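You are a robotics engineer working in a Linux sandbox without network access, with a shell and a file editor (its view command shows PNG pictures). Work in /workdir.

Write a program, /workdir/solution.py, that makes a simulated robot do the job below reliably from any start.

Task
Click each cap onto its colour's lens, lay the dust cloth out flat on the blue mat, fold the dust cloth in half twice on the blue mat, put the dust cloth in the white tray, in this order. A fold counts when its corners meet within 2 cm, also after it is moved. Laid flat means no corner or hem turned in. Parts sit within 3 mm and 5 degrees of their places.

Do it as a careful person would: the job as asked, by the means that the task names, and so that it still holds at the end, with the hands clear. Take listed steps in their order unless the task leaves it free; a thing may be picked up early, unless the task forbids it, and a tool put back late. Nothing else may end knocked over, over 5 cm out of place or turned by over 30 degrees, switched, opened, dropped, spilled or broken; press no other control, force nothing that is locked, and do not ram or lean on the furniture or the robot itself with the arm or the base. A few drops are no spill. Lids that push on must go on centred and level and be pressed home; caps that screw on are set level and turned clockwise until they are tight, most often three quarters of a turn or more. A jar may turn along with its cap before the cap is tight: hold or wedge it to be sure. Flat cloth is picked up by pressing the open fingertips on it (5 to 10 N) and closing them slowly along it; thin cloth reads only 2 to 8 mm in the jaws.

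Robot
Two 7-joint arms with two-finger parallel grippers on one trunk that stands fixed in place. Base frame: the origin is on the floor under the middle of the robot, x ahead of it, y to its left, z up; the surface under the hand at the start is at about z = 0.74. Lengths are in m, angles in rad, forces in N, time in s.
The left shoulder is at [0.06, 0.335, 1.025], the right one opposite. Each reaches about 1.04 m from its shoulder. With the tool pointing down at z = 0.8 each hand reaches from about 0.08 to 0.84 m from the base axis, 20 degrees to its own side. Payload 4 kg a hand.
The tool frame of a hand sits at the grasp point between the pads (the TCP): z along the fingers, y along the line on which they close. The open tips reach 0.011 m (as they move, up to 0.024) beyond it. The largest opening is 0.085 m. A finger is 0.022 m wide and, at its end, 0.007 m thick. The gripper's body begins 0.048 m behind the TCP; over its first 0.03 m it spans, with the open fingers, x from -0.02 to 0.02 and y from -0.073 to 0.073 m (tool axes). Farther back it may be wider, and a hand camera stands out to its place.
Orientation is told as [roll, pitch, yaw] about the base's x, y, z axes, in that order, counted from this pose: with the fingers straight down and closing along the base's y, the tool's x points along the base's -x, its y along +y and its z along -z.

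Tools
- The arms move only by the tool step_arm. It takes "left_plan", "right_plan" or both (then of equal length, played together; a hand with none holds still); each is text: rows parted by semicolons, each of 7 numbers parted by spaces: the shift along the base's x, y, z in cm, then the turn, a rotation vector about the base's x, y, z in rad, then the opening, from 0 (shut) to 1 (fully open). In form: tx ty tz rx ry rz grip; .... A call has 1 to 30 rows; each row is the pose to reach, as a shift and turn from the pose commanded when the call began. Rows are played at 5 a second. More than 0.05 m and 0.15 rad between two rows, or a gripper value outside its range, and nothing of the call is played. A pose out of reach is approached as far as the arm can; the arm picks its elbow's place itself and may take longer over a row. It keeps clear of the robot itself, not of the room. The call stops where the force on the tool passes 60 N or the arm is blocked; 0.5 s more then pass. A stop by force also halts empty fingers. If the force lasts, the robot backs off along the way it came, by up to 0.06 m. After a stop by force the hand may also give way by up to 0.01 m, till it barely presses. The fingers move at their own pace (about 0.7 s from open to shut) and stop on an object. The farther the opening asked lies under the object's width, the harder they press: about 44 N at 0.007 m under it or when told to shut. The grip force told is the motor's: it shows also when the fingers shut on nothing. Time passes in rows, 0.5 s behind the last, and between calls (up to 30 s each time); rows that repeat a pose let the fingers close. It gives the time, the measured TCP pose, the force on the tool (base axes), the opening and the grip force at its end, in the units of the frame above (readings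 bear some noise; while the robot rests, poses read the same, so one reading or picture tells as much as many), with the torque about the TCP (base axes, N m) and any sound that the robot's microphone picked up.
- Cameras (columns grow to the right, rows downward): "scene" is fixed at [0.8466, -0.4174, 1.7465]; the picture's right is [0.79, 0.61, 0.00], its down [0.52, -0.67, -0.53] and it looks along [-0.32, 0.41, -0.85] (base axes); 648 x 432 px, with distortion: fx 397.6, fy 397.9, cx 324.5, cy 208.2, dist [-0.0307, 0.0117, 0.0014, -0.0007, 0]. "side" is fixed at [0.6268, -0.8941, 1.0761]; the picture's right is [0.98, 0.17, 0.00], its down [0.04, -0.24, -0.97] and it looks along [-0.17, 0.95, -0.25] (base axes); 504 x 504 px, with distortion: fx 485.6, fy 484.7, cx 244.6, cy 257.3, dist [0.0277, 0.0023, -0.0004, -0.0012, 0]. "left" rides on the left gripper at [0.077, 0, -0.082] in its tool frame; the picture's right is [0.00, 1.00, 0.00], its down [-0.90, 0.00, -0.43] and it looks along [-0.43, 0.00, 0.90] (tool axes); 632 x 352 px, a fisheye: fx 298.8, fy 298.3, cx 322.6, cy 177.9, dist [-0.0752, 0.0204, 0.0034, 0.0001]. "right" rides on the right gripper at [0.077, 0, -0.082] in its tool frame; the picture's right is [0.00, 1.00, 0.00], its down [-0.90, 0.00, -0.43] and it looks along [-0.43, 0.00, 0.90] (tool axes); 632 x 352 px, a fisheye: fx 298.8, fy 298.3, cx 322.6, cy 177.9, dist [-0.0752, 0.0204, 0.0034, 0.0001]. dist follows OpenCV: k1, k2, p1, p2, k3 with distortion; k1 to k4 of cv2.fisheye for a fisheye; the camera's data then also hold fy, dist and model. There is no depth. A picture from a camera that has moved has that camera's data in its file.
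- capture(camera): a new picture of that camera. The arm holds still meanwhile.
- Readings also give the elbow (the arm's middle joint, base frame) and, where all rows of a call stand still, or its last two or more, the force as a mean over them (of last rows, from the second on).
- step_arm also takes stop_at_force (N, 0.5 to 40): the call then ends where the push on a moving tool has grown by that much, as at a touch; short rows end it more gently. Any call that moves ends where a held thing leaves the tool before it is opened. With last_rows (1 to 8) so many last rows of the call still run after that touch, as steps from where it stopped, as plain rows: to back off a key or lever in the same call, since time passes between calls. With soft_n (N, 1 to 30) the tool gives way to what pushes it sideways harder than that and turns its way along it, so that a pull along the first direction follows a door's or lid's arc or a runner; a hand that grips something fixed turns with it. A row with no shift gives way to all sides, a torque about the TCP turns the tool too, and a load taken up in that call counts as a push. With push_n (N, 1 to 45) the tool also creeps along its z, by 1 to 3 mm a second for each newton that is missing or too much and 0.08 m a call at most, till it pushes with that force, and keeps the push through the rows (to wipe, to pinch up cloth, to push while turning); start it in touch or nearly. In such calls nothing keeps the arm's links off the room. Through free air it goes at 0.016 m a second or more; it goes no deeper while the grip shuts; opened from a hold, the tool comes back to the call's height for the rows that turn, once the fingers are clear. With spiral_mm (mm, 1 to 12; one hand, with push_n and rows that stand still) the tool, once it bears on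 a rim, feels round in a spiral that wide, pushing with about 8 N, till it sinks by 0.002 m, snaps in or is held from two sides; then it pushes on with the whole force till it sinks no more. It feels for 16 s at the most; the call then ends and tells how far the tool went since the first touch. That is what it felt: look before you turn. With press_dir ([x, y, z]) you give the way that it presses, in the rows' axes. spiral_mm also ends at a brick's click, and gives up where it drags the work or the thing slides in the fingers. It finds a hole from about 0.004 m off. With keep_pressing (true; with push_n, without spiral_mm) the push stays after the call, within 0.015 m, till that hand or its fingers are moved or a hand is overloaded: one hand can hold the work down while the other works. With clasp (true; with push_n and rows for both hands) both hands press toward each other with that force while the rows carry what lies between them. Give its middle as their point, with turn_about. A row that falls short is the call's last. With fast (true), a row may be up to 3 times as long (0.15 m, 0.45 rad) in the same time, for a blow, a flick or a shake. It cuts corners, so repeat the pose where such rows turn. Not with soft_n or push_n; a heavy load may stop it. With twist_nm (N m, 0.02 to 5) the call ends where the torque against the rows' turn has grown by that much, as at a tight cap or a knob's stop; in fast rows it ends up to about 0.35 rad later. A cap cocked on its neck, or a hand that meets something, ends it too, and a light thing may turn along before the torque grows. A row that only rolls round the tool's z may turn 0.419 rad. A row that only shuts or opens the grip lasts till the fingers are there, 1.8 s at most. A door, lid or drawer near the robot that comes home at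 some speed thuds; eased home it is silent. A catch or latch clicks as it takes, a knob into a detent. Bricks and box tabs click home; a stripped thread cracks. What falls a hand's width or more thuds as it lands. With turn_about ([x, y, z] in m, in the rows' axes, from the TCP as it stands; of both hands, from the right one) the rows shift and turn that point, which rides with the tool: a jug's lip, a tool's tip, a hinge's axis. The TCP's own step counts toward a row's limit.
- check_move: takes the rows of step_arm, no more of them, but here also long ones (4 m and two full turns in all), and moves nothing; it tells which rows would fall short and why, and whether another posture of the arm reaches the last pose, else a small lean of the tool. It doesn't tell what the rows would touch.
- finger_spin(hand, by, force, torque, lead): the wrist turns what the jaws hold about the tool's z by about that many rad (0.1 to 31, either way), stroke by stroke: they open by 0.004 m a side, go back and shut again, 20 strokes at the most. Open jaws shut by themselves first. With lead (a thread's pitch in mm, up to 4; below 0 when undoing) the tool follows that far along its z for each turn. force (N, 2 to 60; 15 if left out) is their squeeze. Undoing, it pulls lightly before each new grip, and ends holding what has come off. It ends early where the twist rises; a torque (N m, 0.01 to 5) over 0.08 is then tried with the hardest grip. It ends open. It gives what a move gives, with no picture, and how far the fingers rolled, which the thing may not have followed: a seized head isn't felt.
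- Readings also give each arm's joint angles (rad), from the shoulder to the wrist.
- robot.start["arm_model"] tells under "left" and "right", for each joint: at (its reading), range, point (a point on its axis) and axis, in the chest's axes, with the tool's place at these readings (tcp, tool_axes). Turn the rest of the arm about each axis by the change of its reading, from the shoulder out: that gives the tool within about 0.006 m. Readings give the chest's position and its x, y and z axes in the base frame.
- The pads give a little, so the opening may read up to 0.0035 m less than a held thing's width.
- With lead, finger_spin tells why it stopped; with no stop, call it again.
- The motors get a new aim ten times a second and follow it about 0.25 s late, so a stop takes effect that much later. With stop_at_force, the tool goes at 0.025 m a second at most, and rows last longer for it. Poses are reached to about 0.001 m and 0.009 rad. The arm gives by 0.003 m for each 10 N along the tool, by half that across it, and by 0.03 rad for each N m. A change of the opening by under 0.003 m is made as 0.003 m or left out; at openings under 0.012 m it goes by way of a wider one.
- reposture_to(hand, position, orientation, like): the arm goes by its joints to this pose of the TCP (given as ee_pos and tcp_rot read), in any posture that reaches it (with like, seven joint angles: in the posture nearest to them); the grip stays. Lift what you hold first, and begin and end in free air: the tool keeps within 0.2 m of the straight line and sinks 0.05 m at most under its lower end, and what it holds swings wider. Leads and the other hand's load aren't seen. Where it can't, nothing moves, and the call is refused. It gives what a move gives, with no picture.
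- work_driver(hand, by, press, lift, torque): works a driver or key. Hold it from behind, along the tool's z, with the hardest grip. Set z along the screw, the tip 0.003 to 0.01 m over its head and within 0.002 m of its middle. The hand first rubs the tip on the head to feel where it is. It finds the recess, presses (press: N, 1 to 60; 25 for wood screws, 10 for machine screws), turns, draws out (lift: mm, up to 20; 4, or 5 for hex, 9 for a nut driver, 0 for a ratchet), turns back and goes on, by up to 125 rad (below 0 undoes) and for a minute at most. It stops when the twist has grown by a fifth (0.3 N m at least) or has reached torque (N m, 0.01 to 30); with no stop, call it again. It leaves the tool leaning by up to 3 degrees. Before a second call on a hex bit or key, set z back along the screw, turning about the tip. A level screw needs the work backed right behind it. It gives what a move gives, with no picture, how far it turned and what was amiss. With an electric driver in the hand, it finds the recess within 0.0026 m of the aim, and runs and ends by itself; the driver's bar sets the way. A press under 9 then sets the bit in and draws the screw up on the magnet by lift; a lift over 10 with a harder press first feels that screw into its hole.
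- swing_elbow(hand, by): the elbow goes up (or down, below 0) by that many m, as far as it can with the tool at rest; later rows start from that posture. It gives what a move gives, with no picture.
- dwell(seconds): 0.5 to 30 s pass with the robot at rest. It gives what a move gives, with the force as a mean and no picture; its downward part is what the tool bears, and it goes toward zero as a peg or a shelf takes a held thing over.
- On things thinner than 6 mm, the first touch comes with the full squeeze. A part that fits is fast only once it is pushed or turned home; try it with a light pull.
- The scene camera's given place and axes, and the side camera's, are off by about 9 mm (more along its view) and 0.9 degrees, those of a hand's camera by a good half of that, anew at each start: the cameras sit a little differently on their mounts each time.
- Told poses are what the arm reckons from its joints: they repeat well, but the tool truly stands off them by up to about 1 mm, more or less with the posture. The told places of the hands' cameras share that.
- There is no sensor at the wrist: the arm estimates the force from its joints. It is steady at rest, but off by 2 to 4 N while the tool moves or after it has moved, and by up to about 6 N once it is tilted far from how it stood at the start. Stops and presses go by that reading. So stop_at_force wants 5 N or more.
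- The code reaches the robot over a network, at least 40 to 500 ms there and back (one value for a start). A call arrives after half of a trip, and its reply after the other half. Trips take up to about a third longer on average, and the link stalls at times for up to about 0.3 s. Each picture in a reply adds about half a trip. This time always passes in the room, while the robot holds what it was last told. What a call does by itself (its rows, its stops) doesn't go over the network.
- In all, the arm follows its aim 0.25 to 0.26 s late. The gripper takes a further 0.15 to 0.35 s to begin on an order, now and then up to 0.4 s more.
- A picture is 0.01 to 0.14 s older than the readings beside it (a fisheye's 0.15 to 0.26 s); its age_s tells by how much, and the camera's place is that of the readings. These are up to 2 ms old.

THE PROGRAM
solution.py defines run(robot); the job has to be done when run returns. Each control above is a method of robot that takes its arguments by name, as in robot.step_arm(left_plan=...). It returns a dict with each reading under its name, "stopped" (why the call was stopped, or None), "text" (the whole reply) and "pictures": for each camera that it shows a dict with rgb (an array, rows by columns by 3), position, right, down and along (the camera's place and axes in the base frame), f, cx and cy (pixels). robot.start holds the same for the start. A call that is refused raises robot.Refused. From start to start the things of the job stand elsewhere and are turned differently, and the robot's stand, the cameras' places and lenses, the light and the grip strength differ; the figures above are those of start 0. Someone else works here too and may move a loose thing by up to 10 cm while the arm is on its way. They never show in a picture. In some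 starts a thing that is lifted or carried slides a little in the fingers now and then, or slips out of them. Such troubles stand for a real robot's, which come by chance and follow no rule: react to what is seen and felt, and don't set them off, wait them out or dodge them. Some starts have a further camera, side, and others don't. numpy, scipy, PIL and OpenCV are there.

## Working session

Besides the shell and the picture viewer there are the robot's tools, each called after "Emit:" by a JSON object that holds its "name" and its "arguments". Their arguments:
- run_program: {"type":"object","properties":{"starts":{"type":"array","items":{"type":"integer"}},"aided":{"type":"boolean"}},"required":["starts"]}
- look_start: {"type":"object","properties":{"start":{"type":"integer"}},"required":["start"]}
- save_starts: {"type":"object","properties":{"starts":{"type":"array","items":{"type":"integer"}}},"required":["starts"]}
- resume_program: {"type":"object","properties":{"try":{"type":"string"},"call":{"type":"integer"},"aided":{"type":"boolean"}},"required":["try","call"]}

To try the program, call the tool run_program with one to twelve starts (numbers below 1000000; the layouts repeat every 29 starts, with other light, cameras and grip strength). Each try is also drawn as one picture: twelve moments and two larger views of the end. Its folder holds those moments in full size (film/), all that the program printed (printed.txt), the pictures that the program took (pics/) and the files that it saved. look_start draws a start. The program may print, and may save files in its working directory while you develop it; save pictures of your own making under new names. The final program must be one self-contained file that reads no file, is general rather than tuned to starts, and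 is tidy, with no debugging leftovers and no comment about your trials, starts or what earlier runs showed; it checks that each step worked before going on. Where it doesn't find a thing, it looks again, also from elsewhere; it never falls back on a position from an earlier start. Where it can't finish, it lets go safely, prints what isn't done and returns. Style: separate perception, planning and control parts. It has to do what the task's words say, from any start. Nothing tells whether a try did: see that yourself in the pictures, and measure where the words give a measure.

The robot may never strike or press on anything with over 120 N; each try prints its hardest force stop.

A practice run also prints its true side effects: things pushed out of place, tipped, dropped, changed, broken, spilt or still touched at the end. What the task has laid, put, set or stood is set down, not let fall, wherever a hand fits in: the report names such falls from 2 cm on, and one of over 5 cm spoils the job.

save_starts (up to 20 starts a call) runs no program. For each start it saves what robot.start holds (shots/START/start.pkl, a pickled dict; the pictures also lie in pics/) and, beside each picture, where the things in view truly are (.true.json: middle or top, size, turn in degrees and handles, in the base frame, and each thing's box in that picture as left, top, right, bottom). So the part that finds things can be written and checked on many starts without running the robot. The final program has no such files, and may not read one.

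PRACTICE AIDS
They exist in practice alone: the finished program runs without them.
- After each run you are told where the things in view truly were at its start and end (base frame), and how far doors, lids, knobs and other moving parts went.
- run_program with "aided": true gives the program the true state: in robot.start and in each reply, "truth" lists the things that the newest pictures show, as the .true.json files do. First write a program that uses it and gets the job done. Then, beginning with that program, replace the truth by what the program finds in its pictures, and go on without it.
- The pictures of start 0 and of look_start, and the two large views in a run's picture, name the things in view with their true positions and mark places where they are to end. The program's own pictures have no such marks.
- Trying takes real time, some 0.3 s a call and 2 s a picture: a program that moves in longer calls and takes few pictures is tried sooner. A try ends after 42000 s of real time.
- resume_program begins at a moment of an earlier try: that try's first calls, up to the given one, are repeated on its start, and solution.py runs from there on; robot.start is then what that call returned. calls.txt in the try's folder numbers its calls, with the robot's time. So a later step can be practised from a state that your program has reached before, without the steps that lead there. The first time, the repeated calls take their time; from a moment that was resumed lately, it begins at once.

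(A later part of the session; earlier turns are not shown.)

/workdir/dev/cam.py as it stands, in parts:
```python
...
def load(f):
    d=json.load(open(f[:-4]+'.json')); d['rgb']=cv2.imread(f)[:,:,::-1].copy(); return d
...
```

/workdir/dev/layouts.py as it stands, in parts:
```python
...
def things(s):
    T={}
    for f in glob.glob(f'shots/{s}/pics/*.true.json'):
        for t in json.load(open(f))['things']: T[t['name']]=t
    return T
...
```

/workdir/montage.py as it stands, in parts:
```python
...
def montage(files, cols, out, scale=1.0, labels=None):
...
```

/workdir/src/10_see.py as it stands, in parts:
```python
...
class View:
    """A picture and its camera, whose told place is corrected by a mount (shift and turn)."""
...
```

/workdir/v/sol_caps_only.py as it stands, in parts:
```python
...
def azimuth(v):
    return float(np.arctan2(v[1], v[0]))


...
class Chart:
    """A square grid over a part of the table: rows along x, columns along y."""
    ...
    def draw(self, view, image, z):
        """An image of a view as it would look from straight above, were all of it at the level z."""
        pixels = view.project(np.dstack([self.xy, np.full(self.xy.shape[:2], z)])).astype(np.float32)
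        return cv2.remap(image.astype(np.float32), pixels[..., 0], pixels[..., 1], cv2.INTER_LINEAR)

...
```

```bash
cd /workdir; cat src/40_capjob.py src/90_dev.py exp/c3.py dev/lib.py
```

```text
# ---------------------------------------------------------------------------
# Control: the caps
# ---------------------------------------------------------------------------

DOWNWARD = [0, 0, -1]


class Capping:
    """The right hand puts each cap on its lens."""

    hand = "right"

    def __init__(self, arms, site):
        self.arms, self.mat = arms, site.mats[self.hand]
        front, side = self.mat.x - self.mat.length / 2, self.mat.y - self.mat.width / 2
        chart = Chart((front - 0.03, side - 0.4), (front + 0.44, side + 0.03), 0.002)
        views = site.views[self.hand][1:]
        self.lenses = find_lenses(views, chart, self.mat)
        if len(self.lenses) < len(CAP_COLOURS):
            site.visit({self.hand: search_poses(self.mat, (front + 0.1, side - 0.05))[:3]})
            self.lenses = {**find_lenses(site.views[self.hand][-3:], chart, self.mat), **self.lenses}
        if not self.lenses:
            raise Trouble("the lenses are not in sight")
        lenses = list(self.lenses.values())
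        self.caps = {colour: cap for colour in CAP_COLOURS if (cap := agreed_cap(views, colour, lenses))}
        self.obstacles = Obstacles(chart, clutter(views, chart) & (chart.xy[..., 0] > front), lenses, self.caps.values())
        self.carry_z = max(lens.top for lens in lenses) + 0.018

    def cap_all(self):
        """Gives the colours that are left undone."""
        return [colour for colour in CAP_COLOURS if colour not in self.lenses or not self.cap(colour)]

    def cap(self, colour):
        for _ in range(8):
            try:
                self.put_on(colour, self.pick(colour))
                return True
            except Trouble as trouble:
                print(f"{colour} cap: {trouble}")
                self.rise()
        return False

    def move(self, pose, **options):
        return self.arms.follow([{self.hand: pose}], **options)

    def set_grip(self, grip):
        self.move(self.arms.pose(self.hand)._replace(grip=grip))

    def look(self):
        return self.arms.look(self.hand)[0]

    def rise(self):
        now = self.arms.pose(self.hand)
        self.move(now._replace(p=point(now.p, max(now.p[2], self.carry_z + TIP_AHEAD + 0.003))))

    def yaw_for(self, colour, pose_at):
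        others = [cap for name, cap in self.caps.items() if name != colour]
        return best_yaw(self.hand, pose_at, lambda *shape: self.obstacles.clearance(*shape, others),
                        self.arms.winding(self.hand))

    def search(self, colour):
        """Looks from above, and from several places, for a cap that is not where it was."""
        self.rise()
        near = self.caps.pop(colour).xy if colour in self.caps else self.lenses[colour].xy
        poses = search_poses(self.mat, near)
        poses[:2] = sorted(poses[:2], key=lambda pose: abs(winding(self.hand, pose) - self.arms.winding(self.hand)))
        for pose in poses:
            self.arms.travel({self.hand: pose})
            view = self.look()
            self.caps.update({name: found[0] for name in [*self.caps, colour]
                              if (found := find_caps(view, name, self.lenses.values()))})
            if colour in self.caps:
                return
        raise Trouble("it is not in sight")

    def pick(self, colour):
        """Takes a cap from the table; gives the middle of its underside in the tool frame."""
        if colour not in self.caps:
            self.search(colour)
        cap = self.caps[colour]
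        grip, middle = cap_grip(cap), point(cap.xy, TABLE_Z)
        yaw = self.yaw_for(colour, lambda yaw: cap_pose(middle, yaw, grip))
        log(colour, cap, DEBUG["yaw"])  # DEV
        self.arms.travel({self.hand: cap_pose(point(cap.xy, self.carry_z), yaw, grip)})
        offset = self.grasp(colour, middle, yaw)
        if offset is None:
            self.search(colour)
            raise Trouble("it was not between the fingers")
        self.rise()
        return offset

    def grasp(self, colour, middle, yaw):
        """Lowers the open fingers round a cap and shuts them if it is still there."""
        cap = self.caps[colour]
        down = cap_pose(middle, yaw, 2 * cap.radius / FULL_OPENING)._replace(grip=cap_grip(cap))
        self.move(down._replace(p=down.p + 0.025 * UP))
        self.move(down, stop_at_force=8)
        middle = middle + max(0, self.arms.pose(self.hand).p[2] - down.p[2] - 0.001) * UP
        there = cap_near(self.look(), colour, middle, cap.radius)
        log(" grasp", middle, there, DEBUG.get("held"))  # DEV
        if there is None or np.linalg.norm(there - middle) > 0.005:
            return None
        self.set_grip(0)
        there = cap_near(self.look(), colour, middle, cap.radius)
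        if there is None or abs(self.arms.width(self.hand) - 2 * cap.radius) > 0.004:
            self.set_grip(down.grip)
            return None
        pose = self.arms.pose(self.hand)
        return (there - pose.p) @ pose.R

    def put_on(self, colour, offset):
        """Carries the held cap to its lens and clicks it on."""
        lens, cap = self.lenses[colour], self.caps[colour]
        grip = cap_grip(cap)
        R = tool(self.yaw_for(colour, lambda yaw: cap_pose(point(lens.xy, lens.top + 0.015), yaw, grip)), CAP_TILT)
        above = point(lens.xy, self.carry_z)
        self.arms.travel({self.hand: Pose(above - R @ offset, R, 0)})
        there = cap_near(self.look(), colour, above, cap.radius)
        log(" carry", DEBUG["yaw"], "slid", there is not None and there - above, DEBUG["held"], self.arms.width(self.hand))  # DEV
        if self.arms.width(self.hand) < cap.radius:
            self.search(colour)
            raise Trouble("it left the fingers on the way")
        if there is None or np.linalg.norm(there - above) > 0.0035:
            self.put_back(colour, offset)
            raise Trouble("it has slid in the fingers")
        snaps = self.arms.snaps
        if not self.seat(lens, R, offset):
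            self.put_back(colour, offset)
            raise Trouble("it did not find its seat")
        self.set_grip(grip)
        self.rise()
        if self.arms.snaps == snaps:
            self.press_home(colour)
        seat = cap_seat(self.look(), colour, lens)
        log(" seat", self.arms.snaps - snaps, seat, DEBUG["seat"], true_cap(self.arms, colour))  # DEV
        if seat == "home" or seat == "proud" and self.arms.snaps > snaps:
            del self.caps[colour]
        elif seat == "proud":
            self.take_off(colour)
            raise Trouble("it sat askew")
        else:
            self.search(colour)
            raise Trouble("it is not on its lens")

    def seat(self, lens, R, offset):
        """Feels for the barrel with the held cap; tells whether the cap has sunk over it."""
        for _ in range(2):
            self.move(Pose(point(lens.xy, lens.top + 0.003) - R @ offset, R, 0))
            self.arms.play({self.hand: [self.arms.pose(self.hand)] * 12}, push_n=14, press_dir=DOWNWARD, spiral_mm=5)
            depth = lens.top - (self.arms.pose(self.hand).p + R @ offset)[2]
            log(" push depth %.4f" % depth, self.arms.force(self.hand)[2], [l[-28:] for l in self.arms.reading["text"].splitlines() if "went since" in l], str(self.arms.reading["stopped"])[30:75])  # DEV
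            if depth > 0.005:
                return True
        return False

    def put_back(self, colour, offset):
        """Sets the held cap down where it was first taken from, which levels it again."""
        self.rise()
        middle, grip = point(self.caps[colour].xy, TABLE_Z), cap_grip(self.caps[colour])
        R = tool(self.yaw_for(colour, lambda yaw: cap_pose(middle, yaw, grip)), CAP_TILT)
        self.arms.travel({self.hand: Pose(point(middle, self.carry_z) - R @ offset, R, 0)})
        self.move(Pose(middle + 0.025 * UP - R @ offset, R, 0))
        self.move(Pose(middle - 0.004 * UP - R @ offset, R, 0), stop_at_force=8)
        self.set_grip(grip)
        self.search(colour)

    def take_off(self, colour):
        """Lifts a cap that sits askew off its lens and sets it down."""
        lens, grip = self.lenses[colour], cap_grip(self.caps[colour])
        middle = point(lens.xy, lens.shoulder + 0.004)
        pose = cap_pose(middle, self.yaw_for(colour, lambda yaw: cap_pose(middle + 0.025 * UP, yaw, grip)), grip)
        self.arms.travel({self.hand: pose._replace(p=pose.p + 0.04 * UP)})
        self.move(pose, stop_at_force=8)
        self.set_grip(0)
        self.put_back(colour, (middle - pose.p) @ pose.R)

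    def press_home(self, colour):
        """Presses on a cap with the shut fingertips, harder each time, till it snaps."""
        lens, snaps = self.lenses[colour], self.arms.snaps
        top = point(lens.xy, lens.shoulder + CAP_HEIGHT + 0.002)
        yaw = self.yaw_for(colour, lambda yaw: pressing_pose(top + 0.015 * UP, yaw))
        self.set_grip(0)
        self.arms.travel({self.hand: pressing_pose(top + 0.015 * UP, yaw)})
        self.move(pressing_pose(top - 0.01 * UP, yaw), stop_at_force=8)
        self.arms.play({self.hand: [self.arms.pose(self.hand)] * 10}, push_n=45, press_dir=DOWNWARD, keep_pressing=True)
        log(" press", self.arms.snaps - snaps, self.arms.force(self.hand) / 1000, self.arms.pose(self.hand).p - top)  # DEV
        if self.arms.snaps == snaps:
            now = self.arms.pose(self.hand)
            self.arms.follow([{self.hand: now._replace(p=now.p - 0.0035 * UP)}], step=0.001)
            log(" more", self.arms.snaps - snaps, self.arms.force(self.hand) / 1000, self.arms.pose(self.hand).p - top)  # DEV
        self.move(pressing_pose(top + 0.02 * UP, yaw))
        self.move(cap_pose(top + 0.025 * UP, yaw, 1))


import time as _time
_T=[_time.time()]
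QUIET=[True]
def log_step(A,rows,options):
    r=A.reading; odd=[l[:150] for l in r['text'].split('\n') if 'out of reach' in l or l.startswith('heard') and 'snap' not in l]
    if QUIET[0] and not odd and (not r['stopped'] or 'spiral_mm' in options): return
    log('  STEP t=%.1f'%r['time_s'],(r['stopped'] or '')[:110],odd or '',' | '.join('%s %s F%s w%.4f'%(h[0],r[h+'_ee_pos'],r[h+'_force'],r[h+'_width']) for h in rows))
def truth(r):
    return {t['name']:t for t in (r.get('truth') or [])}
def true_corners(A,show=True):
    c=truth(A.reading).get('dust cloth')
    if not c: return None
    k=np.array(c['own_corners'])
    if show: print('  CLOTH',c['own_corners'],c['lies_open'],c['top_z'],{f'{i}{j}':int(round(1000*np.linalg.norm(k[i]-k[j]))) for i in range(4) for j in range(i)})
    return k
def pinch(A,tg,g0=0.55,force=7,n=10,shift=None,g1=0):
    A.follow([{h:tips_at(h,xy,0.035,R,g0) for h,(xy,R) in tg.items()},{h:tips_at(h,xy,0.002,R,g0) for h,(xy,R) in tg.items()}])
    rows={}
    for h in tg:
        p=A.pose(h); s=shift[h] if shift else np.zeros(3)
        rows[h]=[p]*2+[Pose(p.p+s*k/n,p.R,g0+(g1-g0)*k/n) for k in range(1,n+1)]+[Pose(p.p+s,p.R,g1)]
    return A.play(rows,push_n=force)
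def chk(A,hand,poses):
    now=A.pose(hand)
    plan="; ".join(" ".join("%.4f"%v for v in [*(100*(p.p-now.p)),*turn_between(now.R,p.R),p.grip]) for p in poses)
    t=A.robot.check_move(**{hand+'_plan':plan})['text']
    return 'ok' if t.startswith('every') else t[26:200]
def lower_tip_at(p,R,grip):
    w=grip*FULL_OPENING; n=R[:,1]*np.sign(R[2,1])
    return Pose(np.array(p)+n*w/2-(TIP_AHEAD-0.013*grip**2)*R[:,2],R,grip)

np.set_printoptions(precision=4,suppress=True,legacy='1.25')
def _fmt(a):
    if isinstance(a,(float,np.floating)): return '%.4f'%a
    if isinstance(a,np.ndarray): return '['+' '.join('%.0f'%(1000*x) if abs(x)>0.02 else '%.1f'%(1000*x) for x in a.ravel())+']'
    if isinstance(a,(tuple,list)): return '('+' '.join(_fmt(x) for x in a)+')'
    return str(a)
_LOG=[None]
def log(*a):
    if _LOG[0] is None: _LOG[0]=open('log.txt','w')
    _LOG[0].write(' '.join(_fmt(x) for x in a)+'\n'); _LOG[0].flush()
def true_cap(A,c):
    t=truth(A.reading).get(c+' lens cap'); return t and (np.array(t['centre']),t['tilt'])
def run(robot):
    A=Arms(robot); S=Site(A); print('undone',Capping(A,S).cap_all())
import sys,glob,json,pickle; sys.path.insert(0,'/workdir/dev'); sys.path.insert(0,'/workdir')
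from cam import load; from layouts import things; from montage import montage
for _f in sorted(glob.glob('/workdir/src/[0-8]*.py')): exec(compile(open(_f).read(),_f,'exec'))
```

```bash
cd /workdir; cat exp/g4.py; echo ------; cat exp/g8.py; echo; ls exp runs dev | head -150
```

```text
def run(robot):
    A=Arms(robot); A.grip={'left':0,'right':0.5}; QUIET[0]=True
    c=true_corners(A,0)[:,:2]
    ex=unit(c[0]-c[3]+c[1]-c[2]); ey=np.array([-ex[1],ex[0]]); th=azimuth(ex)
    R={'left':tool(th+np.pi/2),'right':tool(th-np.pi/2)}
    s={'left':(c[1]+c[2])/2-0.02*ey,'right':(c[0]+c[3])/2+0.02*ey}
    A.follow([{h:tips_at(h,s[h],0.06,R[h],0.55) for h in HANDS}])
    pinch(A,{h:(s[h],R[h]) for h in HANDS},g0=0.55,n=5); print(A.width('left'),A.width('right'))
    w=np.linalg.norm(s['left']-s['right'])/2-0.001; edge=0.43; th=np.radians(20); u=heading(th); v=heading(th+np.pi/2)
    K1=np.array([edge-0.033,0.15]); P=K1-0.148*v+0.178*u
    def both(d,z,g=0,t=0):
        RR={'left':leaned(tool(th+np.pi/2),th+np.pi,t),'right':leaned(tool(th-np.pi/2),th+np.pi,t)}
        return {h:tips_at(h,P+d*u+k*w*v,z,RR[h],g) for h,k in (('left',1),('right',-1))}
    A.follow([{h:Pose(A.pose(h).p+0.05*UP,R[h],0) for h in HANDS},both(0,0.20),both(-0.27,0.20),both(-0.26,0.14)],step=0.03)
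    true_corners(A)
    A.follow([both(-0.056,0.04,0,0.3),both(0,0.01,0,0.45)],step=0.025)
    true_corners(A)
    A.follow([{'right':both(0,0.012,0.3,0.45)['right']},{'right':both(0.025,0.05,0.3,0.45)['right']}],step=0.03)
    A.follow([{'right':tips_at('right',[0.47,-0.06],0.2,tool(-np.pi/2),1)},{'right':tips_at('right',[0.44,-0.04],0.2,tool(-np.pi),1)}])
    true_corners(A); A.picture('right'); A.picture('side')
    def hand(t,roll=0): return turn(th*UP)@leaned(tool(np.pi/2-roll),0,t)
    for y in (0.10,0.15,0.2):
      for t2 in (0.85,):
        for az in (1,):
            W=[lower_tip_at([0.41,y,0.85],hand(0.8,np.pi/2+1.0),0.6),lower_tip_at([0.39,y,0.8],hand(1.2,0),0.6),lower_tip_at([0.39,y,0.712],hand(1.4),0.6),lower_tip_at([0.42,y,0.75],hand(1.4),0)]
            for a in np.linspace(0,np.pi,9)[1:]:
                RR=hand(1.4+(t2-1.4)*a/np.pi,a); W.append(Pose(point(np.array([0.42,y])+0.13*(np.cos(a)-1)*v,0.753+0.11*np.sin(a))-TIP_AHEAD*RR[:,2],RR,0))
            W[0]=lower_tip_at([0.41,y,0.85],hand(0.8,-1.0),0.6)
            print(y,t2,chk(A,'right',W))
------
def run(robot):
    A=Arms(robot); A.grip={'left':0,'right':1}; QUIET[0]=True
    c=true_corners(A,0)[:,:2]; edge=0.43; th=np.radians(20); u=heading(th); v=heading(th+np.pi/2)
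    K2=(c[0]+c[3])/2; K1=K2+0.297*v; T=1.35; T2=0.7; g=0.6
    def hand(t,roll=0): return turn(th*UP)@leaned(tool(np.pi/2-roll),0,t)
    S=np.linspace(0,1,25)
    side=K1-0.016*v; tip=side+u*(edge-0.008-side[0])/u[0]
    pre=[tips_at('right',[0.45,tip[1]-0.1],0.17,tool(-np.pi/2),g),lower_tip_at(point(tip-0.01*u,0.86),hand(0.9,np.pi),g),Pose(point(tip-0.03*u,0.86),hand(1.0,np.pi/2),g),lower_tip_at(point(tip-0.03*u,0.82),hand(1.1,0),g),
         lower_tip_at(point(tip-0.04*u,0.76),hand(T),g),lower_tip_at(point(tip-0.035*u,0.709),hand(T),g),lower_tip_at(point(tip,0.709),hand(T),g)]
    scoop=[lower_tip_at(point(tip-0.002*u,0.735),hand(T),g),lower_tip_at(point(tip-0.003*u,0.748),hand(T),0.4)]+[lower_tip_at(point(tip-0.003*u,0.748),hand(T),k) for k in (0.25,0.1,0,0,0)]
    tip=tip-0.003*u; r=0.1485-0.016; flip=[]
    H=lambda s,top,pw: top*np.sin(np.pi*s)**(1.3 if s<0.5 else pw)
    for s in S:
        a=np.pi*s; RR=hand(T+(T2-T)*min(1,s/0.7),a); flip.append(Pose(point(tip+r*(np.cos(a)-1)*v,0.753+H(s,0.11,1.6))-TIP_AHEAD*RR[:,2],RR,0))
    A.follow([{'right':p} for p in pre])
    A.follow([{'right':p} for p in scoop],step=0.006); print(A.width('left'),A.width('right'))
    M=tips_of(A.pose('left'))[:2]; r=(M-(K1+K2)/2)@v-0.006; L=[]
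    for s in S:
        a=np.pi*s
        L.append(tips_at('left',M+r*(np.cos(a)-1)*v-0.006*min(1,3*s)*u,0.008+H(s,0.095,1.8),leaned(tool(th+np.pi/2+0.75*a),th+np.pi,0.45*(1-s))))
    W=[{'left':l,'right':p} for l,p in zip(L,flip)]
    if A.follow(W[:13]): return
    true_corners(A)
    if A.follow(W[13:20]): return
    true_corners(A); A.picture('right')
    if A.follow(W[20:]): return
    e={h:W[-1][h]._replace(grip=0.12) for h in HANDS}; A.play({h:[e[h]] for h in HANDS})
    A.follow([{h:Pose(e[h].p-0.025*e[h].R[:,2]+0.01*UP,e[h].R,0.12) for h in HANDS}],step=0.025)
    A.follow([{'left':tips_at('left',[0.62,0.0],0.1,e['left'].R,0.6),'right':Pose(np.array([0.5,-0.2,0.88]),hand(0.2,np.pi),1)},{'left':tips_at('left',[0.59,0.0],0.2,tool(th+np.pi/2),0.6),'right':Pose(np.array([0.5,-0.3,0.95]),hand(0,np.pi),1)}])
    c=true_corners(A)[:,:2]; A.picture('left'); A.picture('side')
    # transfer
    w=0.6*FULL_OPENING; pin=c.mean(0)+0.0975*u+(0.143-0.028)*v
    A.follow([{'left':tips_at('left',pin+w/2*v,0.1,tool(th),0.6)}])
    pinch(A,{'left':(pin+w/2*v,tool(th))},g0=0.6,n=5,force=7,shift={'left':point(-w/2*v,0)})
    true_corners(A); print(A.width('left')); A.picture('left')
    tc=np.array([0.618,0.49]); ty=np.radians(7); e=heading(ty+np.pi/2)
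    at=lambda xy,z,yaw,g=0:{'left':tips_at('left',xy,z,tool(yaw),g)}
    A.follow([at(pin+0.03*v,0.04,th),at(tc-0.28*e+[0.0,0],0.05,0),at(tc-0.17*e,0.075,ty)],step=0.03); true_corners(A); A.picture('side')
    A.follow([at(tc-0.0*e,0.07,ty),at(tc+0.025*e,0.055,ty),at(tc+0.047*e,0.015,ty)],step=0.03); true_corners(A)
    A.follow([at(tc+0.047*e,0.015,ty,0.2),at(tc+0.05*e,0.06,ty,0.2),at(tc+[0.02,0],0.2,0.3,1)]); true_corners(A); A.picture('left')

dev:
base0.py
cam.py
colors.py
ik.py
last.py
layouts.py
lib.py
masks.py
orth.py
t_bundle.py
t_cal.py
t_hover.py
t_lens.py
t_mat.py
t_plan.py
t_res.py

exp:
c1.py
c2.py
c3.py
f2.py
g1.py
g2.py
g3.py
g4.py
g5.py
g6.py
g7.py
g8.py
k1.py
p2.py
p3.py
p4.py
p5.py
p6.py
s1.py
s2.py
t1.py
t2.py
t3.py

runs:
003_start0
004_start0
005_start0
006_start0
007_start0
008_start0
009_start0
010_start0
011_start0
012_start0
013_start0
014_start0
015_start0
016_start0
017_start0
018_start0
019_start0
020_start0
021_start0
022_start0
023_start0
024_start0
025_start0
026_start0
027_start0
028_start0
029_start0
030_start0
031_start0
032_start0
033_start0
034_start0
035_start0
036_start0
037_start0
038_start0
039_start0
040_start0
040_start1
040_start10
040_start11
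040_start2
040_start3
040_start4
040_start5
040_start6
040_start7
040_start8
040_start9
041_start0
041_start1
041_start10
041_start11
041_start14
041_start16
041_start2
041_start3
041_start30
041_start5
041_start7
041_start8
042_start0
043_start0
044_start0
045_start1
045_start11
045_start16
045_start7
046_start1
046_start11
046_start16
```

```bash
cd /workdir; cat src/14_caps.py; cat dev/cam.py dev/layouts.py dev/montage.py dev/last.py dev/orth.py; cat dev/t_bundle.py
```

```text
# ---------------------------------------------------------------------------
# Perception: caps and lenses
# ---------------------------------------------------------------------------

CAP_HEIGHT = 0.012
EDGE_SHADE = 0.001
Cap = namedtuple("Cap", "xy radius")


def off_cylinder(view, rays, xy, radius, bottom, top):
    """How far rays pass outside an upright cylinder; below 0 where they hit it."""
    first, last = view.on_level(rays, top), view.on_level(rays, bottom)
    way = last - first
    share = (((xy - first) * way).sum(1) / np.maximum((way * way).sum(1), 1e-12)).clip(0, 1)
    return np.linalg.norm(first + share[:, None] * way - xy, axis=1) - radius


def fit_cap(view, pixels, middle, radius, play):
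    """The cap at a known level whose outline some edge pixels follow, and how much of it they cover."""
    rays = view.bearings(pixels)

    def errors(guess):
        return off_cylinder(view, rays, guess[:2], guess[2], middle[2], middle[2] + CAP_HEIGHT)

    found = fit(errors, [*middle[:2], radius], [0.01, 0.01, play], narrowing(0.008, 0.0008, 8))
    on_outline = view.on_level(rays[np.abs(errors(found)) < 0.001], middle[2] + CAP_HEIGHT / 2) - found[:2]
    sectors = np.bincount((np.arctan2(*on_outline.T) % (2 * np.pi) * 12 / np.pi).astype(int), minlength=24)
    return Cap(found[:2], found[2] + EDGE_SHADE), np.mean(sectors >= 2)


def find_caps(view, colour, lenses):
    """The round, cap-sized things of a colour that lie on the table, the roundest first."""
    found = []
    pixels = view.edges(colour)
    for patch in patches(view.paint(colour), 60):
        patch = ndimage.binary_fill_holes(patch)
        rim = pixels[within(grown(patch, 3) & ~grown(patch, -3), pixels)]
        if len(rim) < 30:
            continue
        rays = view.bearings(rim)
        outline = view.on_level(rays, TABLE_Z + CAP_HEIGHT)
        on_lens = any(np.mean(np.minimum(*lens.off_parts(view, rays)) < 0.004) > 0.5 for lens in lenses)
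        if on_lens or not 0.02 < np.ptp(outline, axis=0).max() < 0.075:
            continue
        cap, covered = fit_cap(view, rim, point(outline.mean(0), TABLE_Z), 0.018, 0.01)
        if 0.012 < cap.radius < 0.025 and covered > 0.7:
            found.append((-covered, len(found), cap))
    return [cap for _, _, cap in sorted(found)]


def cap_near(view, colour, middle, radius):
    """Where a cap is that should have the middle of its underside near a point, or None."""
    def near(pixels, margin):
        rays = view.bearings(pixels)
        return pixels[off_cylinder(view, rays, middle[:2], radius, middle[2], middle[2] + CAP_HEIGHT) < margin]

    painted = near(np.argwhere(view.paint(colour))[:, ::-1], 0) if view.paint(colour).any() else []
    rim = near(view.edges(colour), 0.01)
    if len(painted) < 200 or len(rim) < 60:
        return None
    cap, covered = fit_cap(view, rim, middle, radius - EDGE_SHADE, 0.0003)
    DEBUG["held"] = "%d %.2f" % (len(painted), covered)  # DEV
    return point(cap.xy, middle[2]) if covered > 0.35 else None


def clutter(views, chart):
    """Where none of the views shows bare table."""
    bare = np.zeros(chart.xy.shape[:2], bool)
    for view in views:
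        seen = chart.draw(view, view.smooth, TABLE_Z)
        tint = seen / np.maximum(seen.sum(2, keepdims=True), 1e-6)
        likely = chart.draw(view, view.paint("table"), TABLE_Z) > 0.99
        if likely.sum() > 500:
            bare |= likely & (np.linalg.norm(tint - np.median(tint[likely], axis=0), axis=2) < 0.035)
    return grown(grown(~bare, -1), 1)


class Lens(namedtuple("Lens", "x y shoulder band barrel band_height barrel_height")):
    """A coloured band, whose top is the shoulder, with the narrower dark barrel standing on it."""

    @property
    def xy(self):
        return np.array([self.x, self.y])

    @property
    def top(self):
        return self.shoulder + self.barrel_height

    def off_parts(self, view, rays):
        return (off_cylinder(view, rays, self.xy, self.band, self.shoulder - self.band_height, self.shoulder),
                off_cylinder(view, rays, self.xy, self.barrel, self.shoulder, self.top))


def rough_lens(views, colour, chart, allowed):
    """The ring of a colour, dark within and bare without, on which the views agree best."""
    masks = [np.dstack([view.paint(colour), (view.brightness < 0.7) & ~view.paint("table"), view.paint("table")])
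             for view in views]
    offset = np.hypot(*np.mgrid[-16:17, -16:17]) * chart.cell
    best = (0.03, None)
    for z in np.arange(TABLE_Z + 0.02, TABLE_Z + 0.07, 0.005):
        coloured, dark, bare = cv2.split(np.mean([chart.draw(view, mask, z) for view, mask in zip(views, masks)], 0))
        for radius in (0.012, 0.014, 0.016, 0.018, 0.02, 0.022):
            ring, disc, beyond = (np.float32(part) / part.sum() for part in (
                np.abs(offset - radius) < 0.002, offset < radius - 0.003, np.abs(offset - radius - 0.006) < 0.002))
            score = (cv2.filter2D(coloured, -1, ring) * cv2.filter2D(dark, -1, disc) ** 2
                     * cv2.filter2D(bare, -1, beyond) * allowed)
            if score.max() > best[0]:
                xy = chart.place(np.unravel_index(score.argmax(), score.shape))
                best = (score.max(), Lens(*xy, z, radius + 0.002, radius - 0.002, 0.006, 0.01))
    DEBUG.setdefault("ring", []).append(best[0])  # DEV
    return best[1]


def fit_lens(views, colour, lens, spread):
    """The lens whose band and barrel match the edges of its colour."""
    for inward, loose in ((0.004, 0.004), (0.001, 0.0015)):
        borders = []
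        for view in views:
            pixels = view.edges(colour)
            rays = view.bearings(pixels[within(grown(view.paint(colour), 2), pixels)])
            band, barrel = lens.off_parts(view, rays)
            borders.append(rays[(band < inward + 0.002) & (barrel > -inward)])

        def errors(guess):
            band, barrel = np.hstack([Lens(*guess).off_parts(view, rays) for view, rays in zip(views, borders)])
            return np.where(np.abs(band) < np.abs(barrel), band, barrel)

        lens = Lens(*fit(errors, lens, spread, narrowing(loose, 0.001, 8)))
    DEBUG["lens"] = (np.median(np.abs(errors(lens))), len(errors(lens)))  # DEV
    return lens


def find_lenses(views, chart, mat):
    """The lenses by colour. Blue comes last, as the glass of every lens is bluish."""
    found = {}
    allowed = mat.outside(chart.xy) > 0.015
    for colour in CAP_COLOURS:
        lens = rough_lens(views, colour, chart, allowed)
        if lens:
            found[colour] = fit_lens(views, colour, lens, [0.004, 0.004, 0.008, 0.003, 0.003, 0.001, 0.001])
            allowed &= np.linalg.norm(chart.xy - lens.xy, axis=2) > 0.035
    return found


def agreed_cap(views, colour, lenses):
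    """The cap that most of the views show at one place; of equals, the one seen last."""
    sightings = [cap for view in views[::-1] for cap in find_caps(view, colour, lenses)]
    if not sightings:
        return None
    alike = max(([other for other in sightings if np.linalg.norm(other.xy - cap.xy) < 0.008] for cap in sightings), key=len)
    return Cap(np.median([cap.xy for cap in alike], 0), np.median([cap.radius for cap in alike]))


def cap_seat(view, colour, lens):
    """Whether a lens, seen from near by and aslant, is "bare" or has its cap "proud" or "home"."""
    top = cap_near(view, colour, point(lens.xy, lens.shoulder), lens.band)
    facing = azimuth(view.frame()[0][:2] - lens.xy)

    def flank(angle):
        heights = lens.shoulder + np.arange(-0.002, 0.009, 0.0005)
        side = lens.xy + lens.band * heading(facing + angle)
        values = ndimage.uniform_filter1d(within(view.brightness, view.project([point(side, z) for z in heights])), 3)
        return values.min() / values.max()

    lid = view.project([point(lens.xy + 0.5 * lens.band * heading(k), lens.top + 0.003) for k in range(6)])
    bright, closed = np.median(within(view.brightness, lid)), [flank(angle) for angle in (-0.8, 0, 0.8)]
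    DEBUG["seat"] = (top is not None and top[:2] - lens.xy, "bright %.2f closed %.2f %.2f %.2f" % (bright, *closed))  # DEV
    if top is None or max(closed) < 0.5 and bright < 0.6:
        return "bare"
    return "home" if min(closed) > 0.5 else "proud"

import numpy as np, cv2, json
def load(f):
    d=json.load(open(f[:-4]+'.json')); d['rgb']=cv2.imread(f)[:,:,::-1].copy(); return d
def ray(d,uv):
    K=np.array([[d['f'],0,d['cx']],[0,d['fy'],d['cy']],[0,0,1.]]); uv=np.array(uv,float).reshape(-1,1,2)
    if d['model']=='fisheye': n=cv2.fisheye.undistortPoints(uv,K,np.array(d['dist'],float))
    else: n=cv2.undistortPoints(uv,K,np.array(d['dist'],float))
    n=n.reshape(-1,2); v=n[:,:1]*np.array(d['right'])+n[:,1:]*np.array(d['down'])+np.array(d['along'])
    return v/np.linalg.norm(v,axis=1,keepdims=True)
def tri(obs):
    A=np.zeros((3,3));b=np.zeros(3)
    for d,uv in obs:
        v=ray(d,uv)[0];P=np.eye(3)-np.outer(v,v);A+=P;b+=P@np.array(d['position'])
    return np.linalg.solve(A,b)
def onz(d,uv,z):
    v=ray(d,uv);p=np.array(d['position']);return p+v*((z-p[2])/v[:,2:])
def project(d,P):
    P=np.asarray(P,float); q=(P-np.array(d['position']))@np.array([d['right'],d['down'],d['along']]).T
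    k=d['dist']
    if d['model']=='fisheye':
        r=np.hypot(q[...,0],q[...,1]); th=np.arctan2(r,q[...,2]); t2=th*th
        s=th*(1+t2*(k[0]+t2*(k[1]+t2*(k[2]+t2*k[3]))))/np.maximum(r,1e-9); x,y=q[...,0]*s,q[...,1]*s
    else:
        x,y=q[...,0]/q[...,2],q[...,1]/q[...,2]; r2=x*x+y*y; s=1+r2*(k[0]+r2*(k[1]+r2*k[4]))
        x,y=x*s+2*k[2]*x*y+k[3]*(r2+2*x*x),y*s+k[2]*(r2+2*y*y)+2*k[3]*x*y
    return np.stack([d['cx']+d['f']*x,d['cy']+d['fy']*y],-1)
def ortho(d,x0,x1,y0,y1,res=0.001,z=0.744):
    # rows: x, cols: y (as the hand camera sees it)
    X,Y=np.meshgrid(np.arange(x0,x1,res),np.arange(y0,y1,res),indexing='ij')
    uv=project(d,np.stack([X,Y,np.full_like(X,z)],-1)).astype(np.float32)
    return cv2.remap(d['rgb'],uv[...,0],uv[...,1],cv2.INTER_CUBIC)
import json,numpy as np,glob
def things(s):
    T={}
    for f in glob.glob(f'shots/{s}/pics/*.true.json'):
        for t in json.load(open(f))['things']: T[t['name']]=t
    return T
if __name__=='__main__':
  for s in range(29):
    T=things(s); t=T['white tray']; m=T['blue mat']
    t['top']=t.get('top') or t.get('centre'); x,y,_=t['top']
    a=np.array([x-0.08,y+0.07,0.92])-[0.06,-0.335,1.025]; b=np.array([x-0.08,y-0.075,0.76])-[0.06,-0.335,1.025]
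    print(s,t['top'],t['yaw'],m['top'][1],'start %.3f end %.3f'%(np.linalg.norm(a),np.linalg.norm(b)))
import glob,cv2,sys
sys.path.insert(0,'/workdir')
from montage import montage
d=sorted(glob.glob('/workdir/runs/'+sys.argv[1]+'*'))[-1]
fs=sorted(glob.glob(d+'/pics/*.png'))[-int(sys.argv[2]):]
ims=[]
for f in fs:
    im=cv2.imread(f)
    ims.append(cv2.resize(im[150:350,170:440],None,fx=1.7,fy=1.7,interpolation=cv2.INTER_CUBIC) if 'side' in f else im[:340,86:546] if 'scene' not in f else cv2.resize(im,None,fx=0.71,fy=0.71))
montage(ims,int(sys.argv[3]) if len(sys.argv)>3 else 3,'/workdir/v/m1.png',float(sys.argv[4]) if len(sys.argv)>4 else 0.8,[f.split('/')[-1][:-4] for f in fs])
import sys; sys.path.insert(0,'/workdir/dev'); sys.path.insert(0,'/workdir')
from cam import *; from montage import montage
def grid(f,x0,x1,y0,y1,res=0.001,z=0.745):
    d=load(f); im=ortho(d,x0,x1,y0,y1,res,z)[:,:,::-1].copy()
    for x in np.arange(np.ceil(x0/0.05)*0.05,x1,0.05):
        r=int(round((x-x0)/res)); im[r,::4]=(255,255,255); cv2.putText(im,'%.2f'%x,(0,r-2),0,0.35,(255,255,255),1)
    for y in np.arange(np.ceil(y0/0.05)*0.05,y1,0.05):
        c=int(round((y-y0)/res)); 
        if c<im.shape[1]: im[::4,c]=(255,255,255); cv2.putText(im,'%.2f'%y,(c+1,im.shape[0]-3),0,0.35,(255,255,255),1)
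    return im
if __name__=='__main__':
    b=[float(a) for a in sys.argv[1:6]]
    montage([grid(f,*b) for f in sys.argv[6:]],min(3,len(sys.argv)-6),'/workdir/v/m1.png')
from lib import *
ims=[]
for s in map(int,sys.argv[1:]):
    D=f'runs/041_start{s}'; T=things(s); yc=T['blue mat']['top'][1]; M=np.zeros(6)
    V=[View(load(f),M) for f in sorted(glob.glob(D+'/pics/*left.png'))]; calibrate(V,Rectangle(0.675,yc,0,0.46,0.5))
    ch=Chart((0.42,yc-0.28),(0.93,yc+0.28),0.0012); v=V[0]
    im=(ch.draw(v,v.smooth,0.745)[:,:,::-1]*255).astype(np.uint8).copy()
    for k,c in enumerate(T['dust cloth']['own_corners']):
        q=(np.array(c[:2])-ch.low)/ch.cell; cv2.circle(im,(int(q[1]),int(q[0])),4,(255,255,255),1); cv2.putText(im,str(k),(int(q[1])+5,int(q[0])),0,0.4,(255,255,255),1)
    ims.append(im)
montage(ims,3,'v/m1.png',1,sys.argv[1:])cat: dev/montage.py: No such file or directory
```

```bash
cd /workdir; for r in 004 010 011; do echo == $r; sed -n '/^def run/,$p' runs/${r}_start0/solution.py; done; ls runs/046_start1 runs/046_start1/pics | head -70; cat shots/0/pics/*left.true.json | python3 -c "
import json,sys
d=json.load(sys.stdin)
for t in d['things']:
    if 'cloth' in t['name'] or 'tray' in t['name'] or 'mat' in t['name']: print(t)"
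```

```text
== 004
def run(robot):
    A=Arms(robot)
    c=np.array(cloth(robot.start)[0])
    A.move(right=([0.5,-0.1,0.9],yawR(0.9),0.4),left=([0.6,0.3,1.0],yawR(0),0.4))
    d=np.array([0.63,0.78])
    R=yawR(np.arctan2(d[1],d[0])-np.pi/2)
    pinch(A,'right',c[0,:2]+d*0.02,R,0.45)
    print(cloth(A.last))
    r=A.cap('right');print(cloth(r))
    A.move(right=(A.pos('right')+[0,0,0.04],R,0),step=0.02)
    print(cloth(A.last))
    r=A.cap('right');print(cloth(r))
    A.cap('side')
    R=yawR(-0.6,0.3)
    d=np.array([-0.6,0.8])
    pinch(A,'left',c[1,:2]+d*0.015,R,0.45)
    r=A.cap('left');print(cloth(r))
    A.move(left=(A.pos('left')+[0,0,0.05],R,0),step=0.02)
    r=A.cap('left');print(cloth(r))
    A.cap('side')
== 010
def run(robot):
    A=Arms(robot); A.grip={'left':0,'right':0}
    yc=0.03; w=0.122
    def both(x,z,g=0,w=w,f=1,t=0.0):
        Rl=lean(yawR(-0.6+f*1.4,0.3*(1-f)),-0.3,0.15+t); Rr=lean(yawR(-0.68+f*0.85),0.3,t)
        return {'left':(tips([x,yc+w],Rl,z),Rl,g),'right':(tips([x,yc-w],Rr,z),Rr,g)}
    path(A,[both(0.52,0.25,w=0.11,f=0.6),both(0.47,0.37),both(0.40,0.37)],step=0.04,astep=0.13)
    c=sides(A); print(rel(A,'right',c[0]),rel(A,'left',c[1]))
    path(A,[both(0.40,0.31),both(0.47,0.29,t=0.1),both(0.72,0.06,t=0.25),both(0.78,0.025,t=0.3),both(0.81,0.008,t=0.3)],step=0.025)
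    c=sides(A); print(rel(A,'right',c[0]),rel(A,'left',c[1]));A.cap('side');A.cap('left');A.cap('right')
    path(A,[both(0.81,0.008,0.5,t=0.3),both(0.81,0.06,0.5,t=0.3)],step=0.025)
    sides(A); A.cap('side')
    look(A)
== 011
def run(robot):
    A=Arms(robot); A.grip={'left':0.6,'right':0.6}
    R=yawR(0,0.38)
    path(A,[{'left':([0.78,0.13,0.83],R,0),'right':([0.78,-0.12,0.83],R,0.5)}],step=0.045,astep=0.14)
    wipe(A,'left',[0.82,0.13],[0.012,0.035],R)
    c=sides(A)
    ex=(c[0]-c[3]+c[1]-c[2])[:2]; ex/=np.linalg.norm(ex); ey=np.array([-ex[1],ex[0]])
    R=yawR(np.arctan2(ex[1],ex[0]),0.38)
    pinch4(A,{'left':(c[1,:2]-0.025*ex-0.03*ey,R,-0.02*ey),'right':(c[0,:2]-0.025*ex+0.03*ey,R,0.02*ey)})
    c2=sides(A); print(rel(A,'right',c2[0]),rel(A,'left',c2[1]))
    s={'left':c[1,:2]-0.025*ex-0.048*ey,'right':c[0,:2]-0.025*ex+0.048*ey}
    e={'left':c[2,:2]+0.025*ex-0.048*ey,'right':c[3,:2]+0.025*ex+0.048*ey}
    ways=[]
    for f,z in [(0.03,0.03),(0.25,0.11),(0.5,0.13),(0.75,0.10),(0.95,0.04),(1,0.015)]:
        Rf=yawR(np.arctan2(ex[1],ex[0]),0.38+0.2*f)
        ways.append({h:(tcp_edge(s[h]+(e[h]-s[h])*f,Rf,z),Rf,0) for h in HANDS})
    path(A,ways[:3],step=0.025); sides(A); A.cap('side')
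    path(A,ways[3:],step=0.025)
    c2=sides(A); print(rel(A,'right',c2[0]),rel(A,'left',c2[1])); A.cap('side');A.cap('left');A.cap('right')
    path(A,[{h:(p,R,0.5) for h,(p,R,g) in ways[-1].items()},{h:(p+[-0.03,0,0.04],R,0.5) for h,(p,R,g) in ways[-1].items()}])
    c=look(A,0.56); A.cap('side'); print('GAP',np.round(1000*(c[0]-c[3])),np.round(1000*(c[1]-c[2])))
runs/046_start1:
calls.txt
film
film.png
log.txt
pics
printed.txt
solution.py

runs/046_start1/pics:
000_left.json
000_left.png
000_right.json
000_right.png
000_scene.json
000_scene.png
000_side.json
000_side.png
003_left.json
003_left.png
005_right.json
005_right.png
009_left.json
009_left.png
010_right.json
010_right.png
014_left.json
014_left.png
015_right.json
015_right.png
019_left.json
019_left.png
020_right.json
020_right.png
026_right.json
026_right.png
030_right.json
030_right.png
035_right.json
035_right.png
050_right.json
050_right.png
056_right.json
056_right.png
060_right.json
060_right.png
065_right.json
065_right.png
080_right.json
080_right.png
086_right.json
086_right.png
090_right.json
090_right.png
095_right.json
095_right.png
102_right.json
102_right.png
108_right.json
108_right.png
111_right.json
111_right.png
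116_right.json
116_right.png
130_right.json
130_right.png
136_right.json
136_right.png
139_right.json
139_right.png
{'name': 'dust cloth', 'centre': [0.632, 0.123, 0.751], 'corners': [[0.691, 0.296, 0.749], [0.472, -0.053, 0.743], [0.557, -0.065, 0.75], [0.803, 0.276, 0.755]], 'top_z': 0.775, 'own_corners': [[0.472, -0.053, 0.743], [0.631, -0.012, 0.743], [0.796, 0.29, 0.761], [0.654, 0.249, 0.743]], 'lies_open': 0.39, 'box': [174, 66, 425, 276]}
{'name': 'blue mat', 'top': [0.675, 0.09, 0.742], 'size': [0.5, 0.46], 'yaw': -90.0}
{'name': 'white tray', 'top': [0.618, 0.49, 0.744], 'size': [0.205, 0.255], 'yaw': -83.0}
{'name': 'scrap tray', 'centre': [0.72, -0.47, 0.751], 'size': [0.165, 0.09, 0.022], 'yaw': -90.0, 'tilt': 0, 'foot_top_z': [0.74, 0.762], 'box': [29, 196, 81, 241]}
```

```bash
cd /workdir; cat > dev/t_c.py <<'E'
from lib import *
for s in range(29):
    T=things(s); c=np.array(T['dust cloth']['own_corners']); yc=T['blue mat']['top'][1]; t=T['white tray']; tp=t.get('top') or t.get('centre')
    d=c[1,:2]-c[0,:2]
    print(s,'yc %.3f'%yc,'c0 %.3f %.3f'%(c[0,0],c[0,1]-yc),'c1 %.3f %.3f'%(c[1,0],c[1,1]-yc),'az01 %.0f len %.3f'%(np.degrees(azimuth(d)),np.linalg.norm(d)),'c2 %.3f %.3f c3 %.3f %.3f'%(c[2,0],c[2,1]-yc,c[3,0],c[3,1]-yc),'tray %.3f %.3f %s'%(tp[0],tp[1]-yc,t['yaw']))
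E
python3 dev/t_c.py
```

```text
0 yc 0.090 c0 0.472 -0.143 c1 0.631 -0.102 az01 14 len 0.164 c2 0.796 0.200 c3 0.654 0.159 tray 0.618 0.400 -83.0
1 yc -0.060 c0 0.548 -0.139 c1 0.708 -0.101 az01 13 len 0.164 c2 0.881 0.197 c3 0.736 0.160 tray 0.643 0.389 -85.0
2 yc -0.060 c0 0.497 -0.205 c1 0.652 -0.152 az01 19 len 0.164 c2 0.798 0.159 c3 0.656 0.109 tray 0.658 0.399 -93.0
3 yc 0.040 c0 0.510 -0.162 c1 0.657 -0.089 az01 26 len 0.164 c2 0.758 0.240 c3 0.627 0.171 tray 0.673 0.396 -91.0
4 yc -0.060 c0 0.506 -0.134 c1 0.668 -0.107 az01 9 len 0.164 c2 0.862 0.178 c3 0.715 0.151 tray 0.590 0.388 -94.0
5 yc -0.060 c0 0.527 -0.202 c1 0.684 -0.154 az01 17 len 0.164 c2 0.839 0.152 c3 0.696 0.107 tray 0.597 0.390 -93.0
6 yc -0.110 c0 0.540 -0.154 c1 0.694 -0.095 az01 21 len 0.165 c2 0.821 0.225 c3 0.683 0.167 tray 0.720 0.398 -89.0
7 yc -0.110 c0 0.561 -0.208 c1 0.692 -0.109 az01 37 len 0.164 c2 0.725 0.235 c3 0.610 0.141 tray 0.675 0.401 -87.0
8 yc 0.090 c0 0.528 -0.165 c1 0.683 -0.113 az01 19 len 0.163 c2 0.826 0.201 c3 0.685 0.150 tray 0.592 0.400 -88.0
9 yc -0.060 c0 0.515 -0.176 c1 0.662 -0.107 az01 25 len 0.162 c2 0.770 0.220 c3 0.636 0.154 tray 0.581 0.389 -91.0
10 yc -0.010 c0 0.554 -0.194 c1 0.687 -0.096 az01 36 len 0.165 c2 0.722 0.247 c3 0.605 0.154 tray 0.602 0.400 -89.0
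11 yc 0.040 c0 0.534 -0.220 c1 0.676 -0.137 az01 30 len 0.164 c2 0.760 0.196 c3 0.631 0.119 tray 0.603 0.378 -91.0
12 yc -0.010 c0 0.620 -0.248 c1 0.764 -0.165 az01 30 len 0.166 c2 0.842 0.169 c3 0.714 0.092 tray 0.640 0.413 -91.0
13 yc -0.010 c0 0.489 -0.144 c1 0.650 -0.109 az01 12 len 0.165 c2 0.825 0.186 c3 0.682 0.150 tray 0.646 0.394 -96.0
14 yc -0.110 c0 0.536 -0.236 c1 0.671 -0.141 az01 35 len 0.165 c2 0.716 0.202 c3 0.597 0.111 tray 0.654 0.383 -86.0
15 yc 0.040 c0 0.611 -0.220 c1 0.752 -0.133 az01 32 len 0.166 c2 0.816 0.204 c3 0.692 0.122 tray 0.623 0.388 -96.0
16 yc -0.060 c0 0.581 -0.181 c1 0.729 -0.107 az01 27 len 0.165 c2 0.830 0.220 c3 0.697 0.152 tray 0.580 0.375 -90.0
17 yc 0.090 c0 0.528 -0.238 c1 0.673 -0.162 az01 28 len 0.164 c2 0.766 0.170 c3 0.635 0.098 tray 0.649 0.395 -91.0
18 yc 0.090 c0 0.506 -0.164 c1 0.669 -0.138 az01 9 len 0.165 c2 0.872 0.136 c3 0.718 0.118 tray 0.613 0.387 -92.0
19 yc 0.040 c0 0.575 -0.247 c1 0.704 -0.146 az01 38 len 0.164 c2 0.732 0.198 c3 0.619 0.102 tray 0.661 0.374 -90.0
20 yc 0.040 c0 0.486 -0.218 c1 0.635 -0.154 az01 23 len 0.162 c2 0.755 0.171 c3 0.618 0.108 tray 0.613 0.405 -89.0
21 yc -0.010 c0 0.552 -0.185 c1 0.706 -0.136 az01 18 len 0.162 c2 0.856 0.176 c3 0.714 0.127 tray 0.629 0.389 -88.0
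22 yc 0.090 c0 0.531 -0.223 c1 0.678 -0.153 az01 25 len 0.163 c2 0.788 0.175 c3 0.653 0.108 tray 0.582 0.390 -90.0
23 yc -0.060 c0 0.587 -0.196 c1 0.718 -0.099 az01 37 len 0.163 c2 0.754 0.245 c3 0.638 0.152 tray 0.698 0.403 -88.0
24 yc 0.090 c0 0.553 -0.188 c1 0.712 -0.151 az01 13 len 0.163 c2 0.885 0.147 c3 0.740 0.110 tray 0.649 0.399 -89.0
25 yc -0.060 c0 0.606 -0.227 c1 0.750 -0.145 az01 30 len 0.166 c2 0.829 0.191 c3 0.701 0.113 tray 0.684 0.412 -89.0
26 yc 0.090 c0 0.485 -0.192 c1 0.642 -0.146 az01 16 len 0.164 c2 0.800 0.160 c3 0.658 0.115 tray 0.680 0.395 -87.0
27 yc 0.090 c0 0.493 -0.175 c1 0.639 -0.108 az01 25 len 0.161 c2 0.752 0.220 c3 0.619 0.154 tray 0.662 0.397 -97.0
28 yc -0.060 c0 0.550 -0.181 c1 0.700 -0.118 az01 23 len 0.163 c2 0.824 0.204 c3 0.687 0.143 tray 0.690 0.393 -93.0
```

```bash
cd /workdir; cat montage.py; cat > dev/t_tray0.py <<'E'
from lib import *
ims=[];lab=[]
for s in (0,1,2,3,5,7,8,10,11,14,16,30):
    fs=sorted(glob.glob(f'runs/041_start{s}/pics/*left.png'))
    T=things(s); yc=T['blue mat']['top'][1]
    V=[View(load(f),np.zeros(6)) for f in fs]
    v=min(V[1:],key=lambda v:np.linalg.norm(v.told_place[:2]-[0.6,yc+0.36]))
    ch=Chart((0.36,yc+0.18),(0.92,yc+0.62),0.0016)
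    ims.append((ch.draw(v,v.smooth,0.745)[:,:,::-1]*255).astype(np.uint8).copy()); lab.append(str(s))
montage(ims,6,'v/m1.png',1,lab)
print([ (s,things(s)['blue mat']['top'][0],things(s)['blue mat']['yaw']) for s in range(0,40,3)])
E
python3 dev/t_tray0.py
```

```text
import sys, cv2, numpy as np
def montage(files, cols, out, scale=1.0, labels=None):
    ims=[]
    for i,f in enumerate(files):
        im=cv2.imread(f) if isinstance(f,str) else f
        if im is None: im=np.zeros((100,100,3),np.uint8)
        im=cv2.resize(im,None,fx=scale,fy=scale,interpolation=cv2.INTER_AREA if scale<1 else cv2.INTER_CUBIC)
        if labels: cv2.putText(im,str(labels[i]),(4,16),0,0.55,(0,255,255),2)
        ims.append(im)
    h=max(i.shape[0] for i in ims); w=max(i.shape[1] for i in ims)
    rows=(len(ims)+cols-1)//cols
    M=np.zeros((rows*h,cols*w,3),np.uint8)
    for k,im in enumerate(ims):
        M[k//cols*h:k//cols*h+im.shape[0],k%cols*w:k%cols*w+im.shape[1]]=im
    cv2.imwrite(out,M)
if __name__=='__main__':
    cols=int(sys.argv[1]); scale=float(sys.argv[2]); out=sys.argv[3]; fs=sys.argv[4:]
    montage(fs,cols,out,scale,[f.split('/')[-1][:-4] if 'shots' not in f else f.split('/')[1] for f in fs])
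[(0, 0.675, -90.0), (3, 0.675, -90.0), (6, 0.675, -90.0), (9, 0.675, -90.0), (12, 0.675, -90.0), (15, 0.675, -90.0), (18, 0.675, -90.0), (21, 0.675, -90.0), (24, 0.675, -90.0), (27, 0.675, -90.0), (30, 0.675, -90.0), (33, 0.675, -90.0), (36, 0.675, -90.0), (39, 0.675, -90.0)]
```

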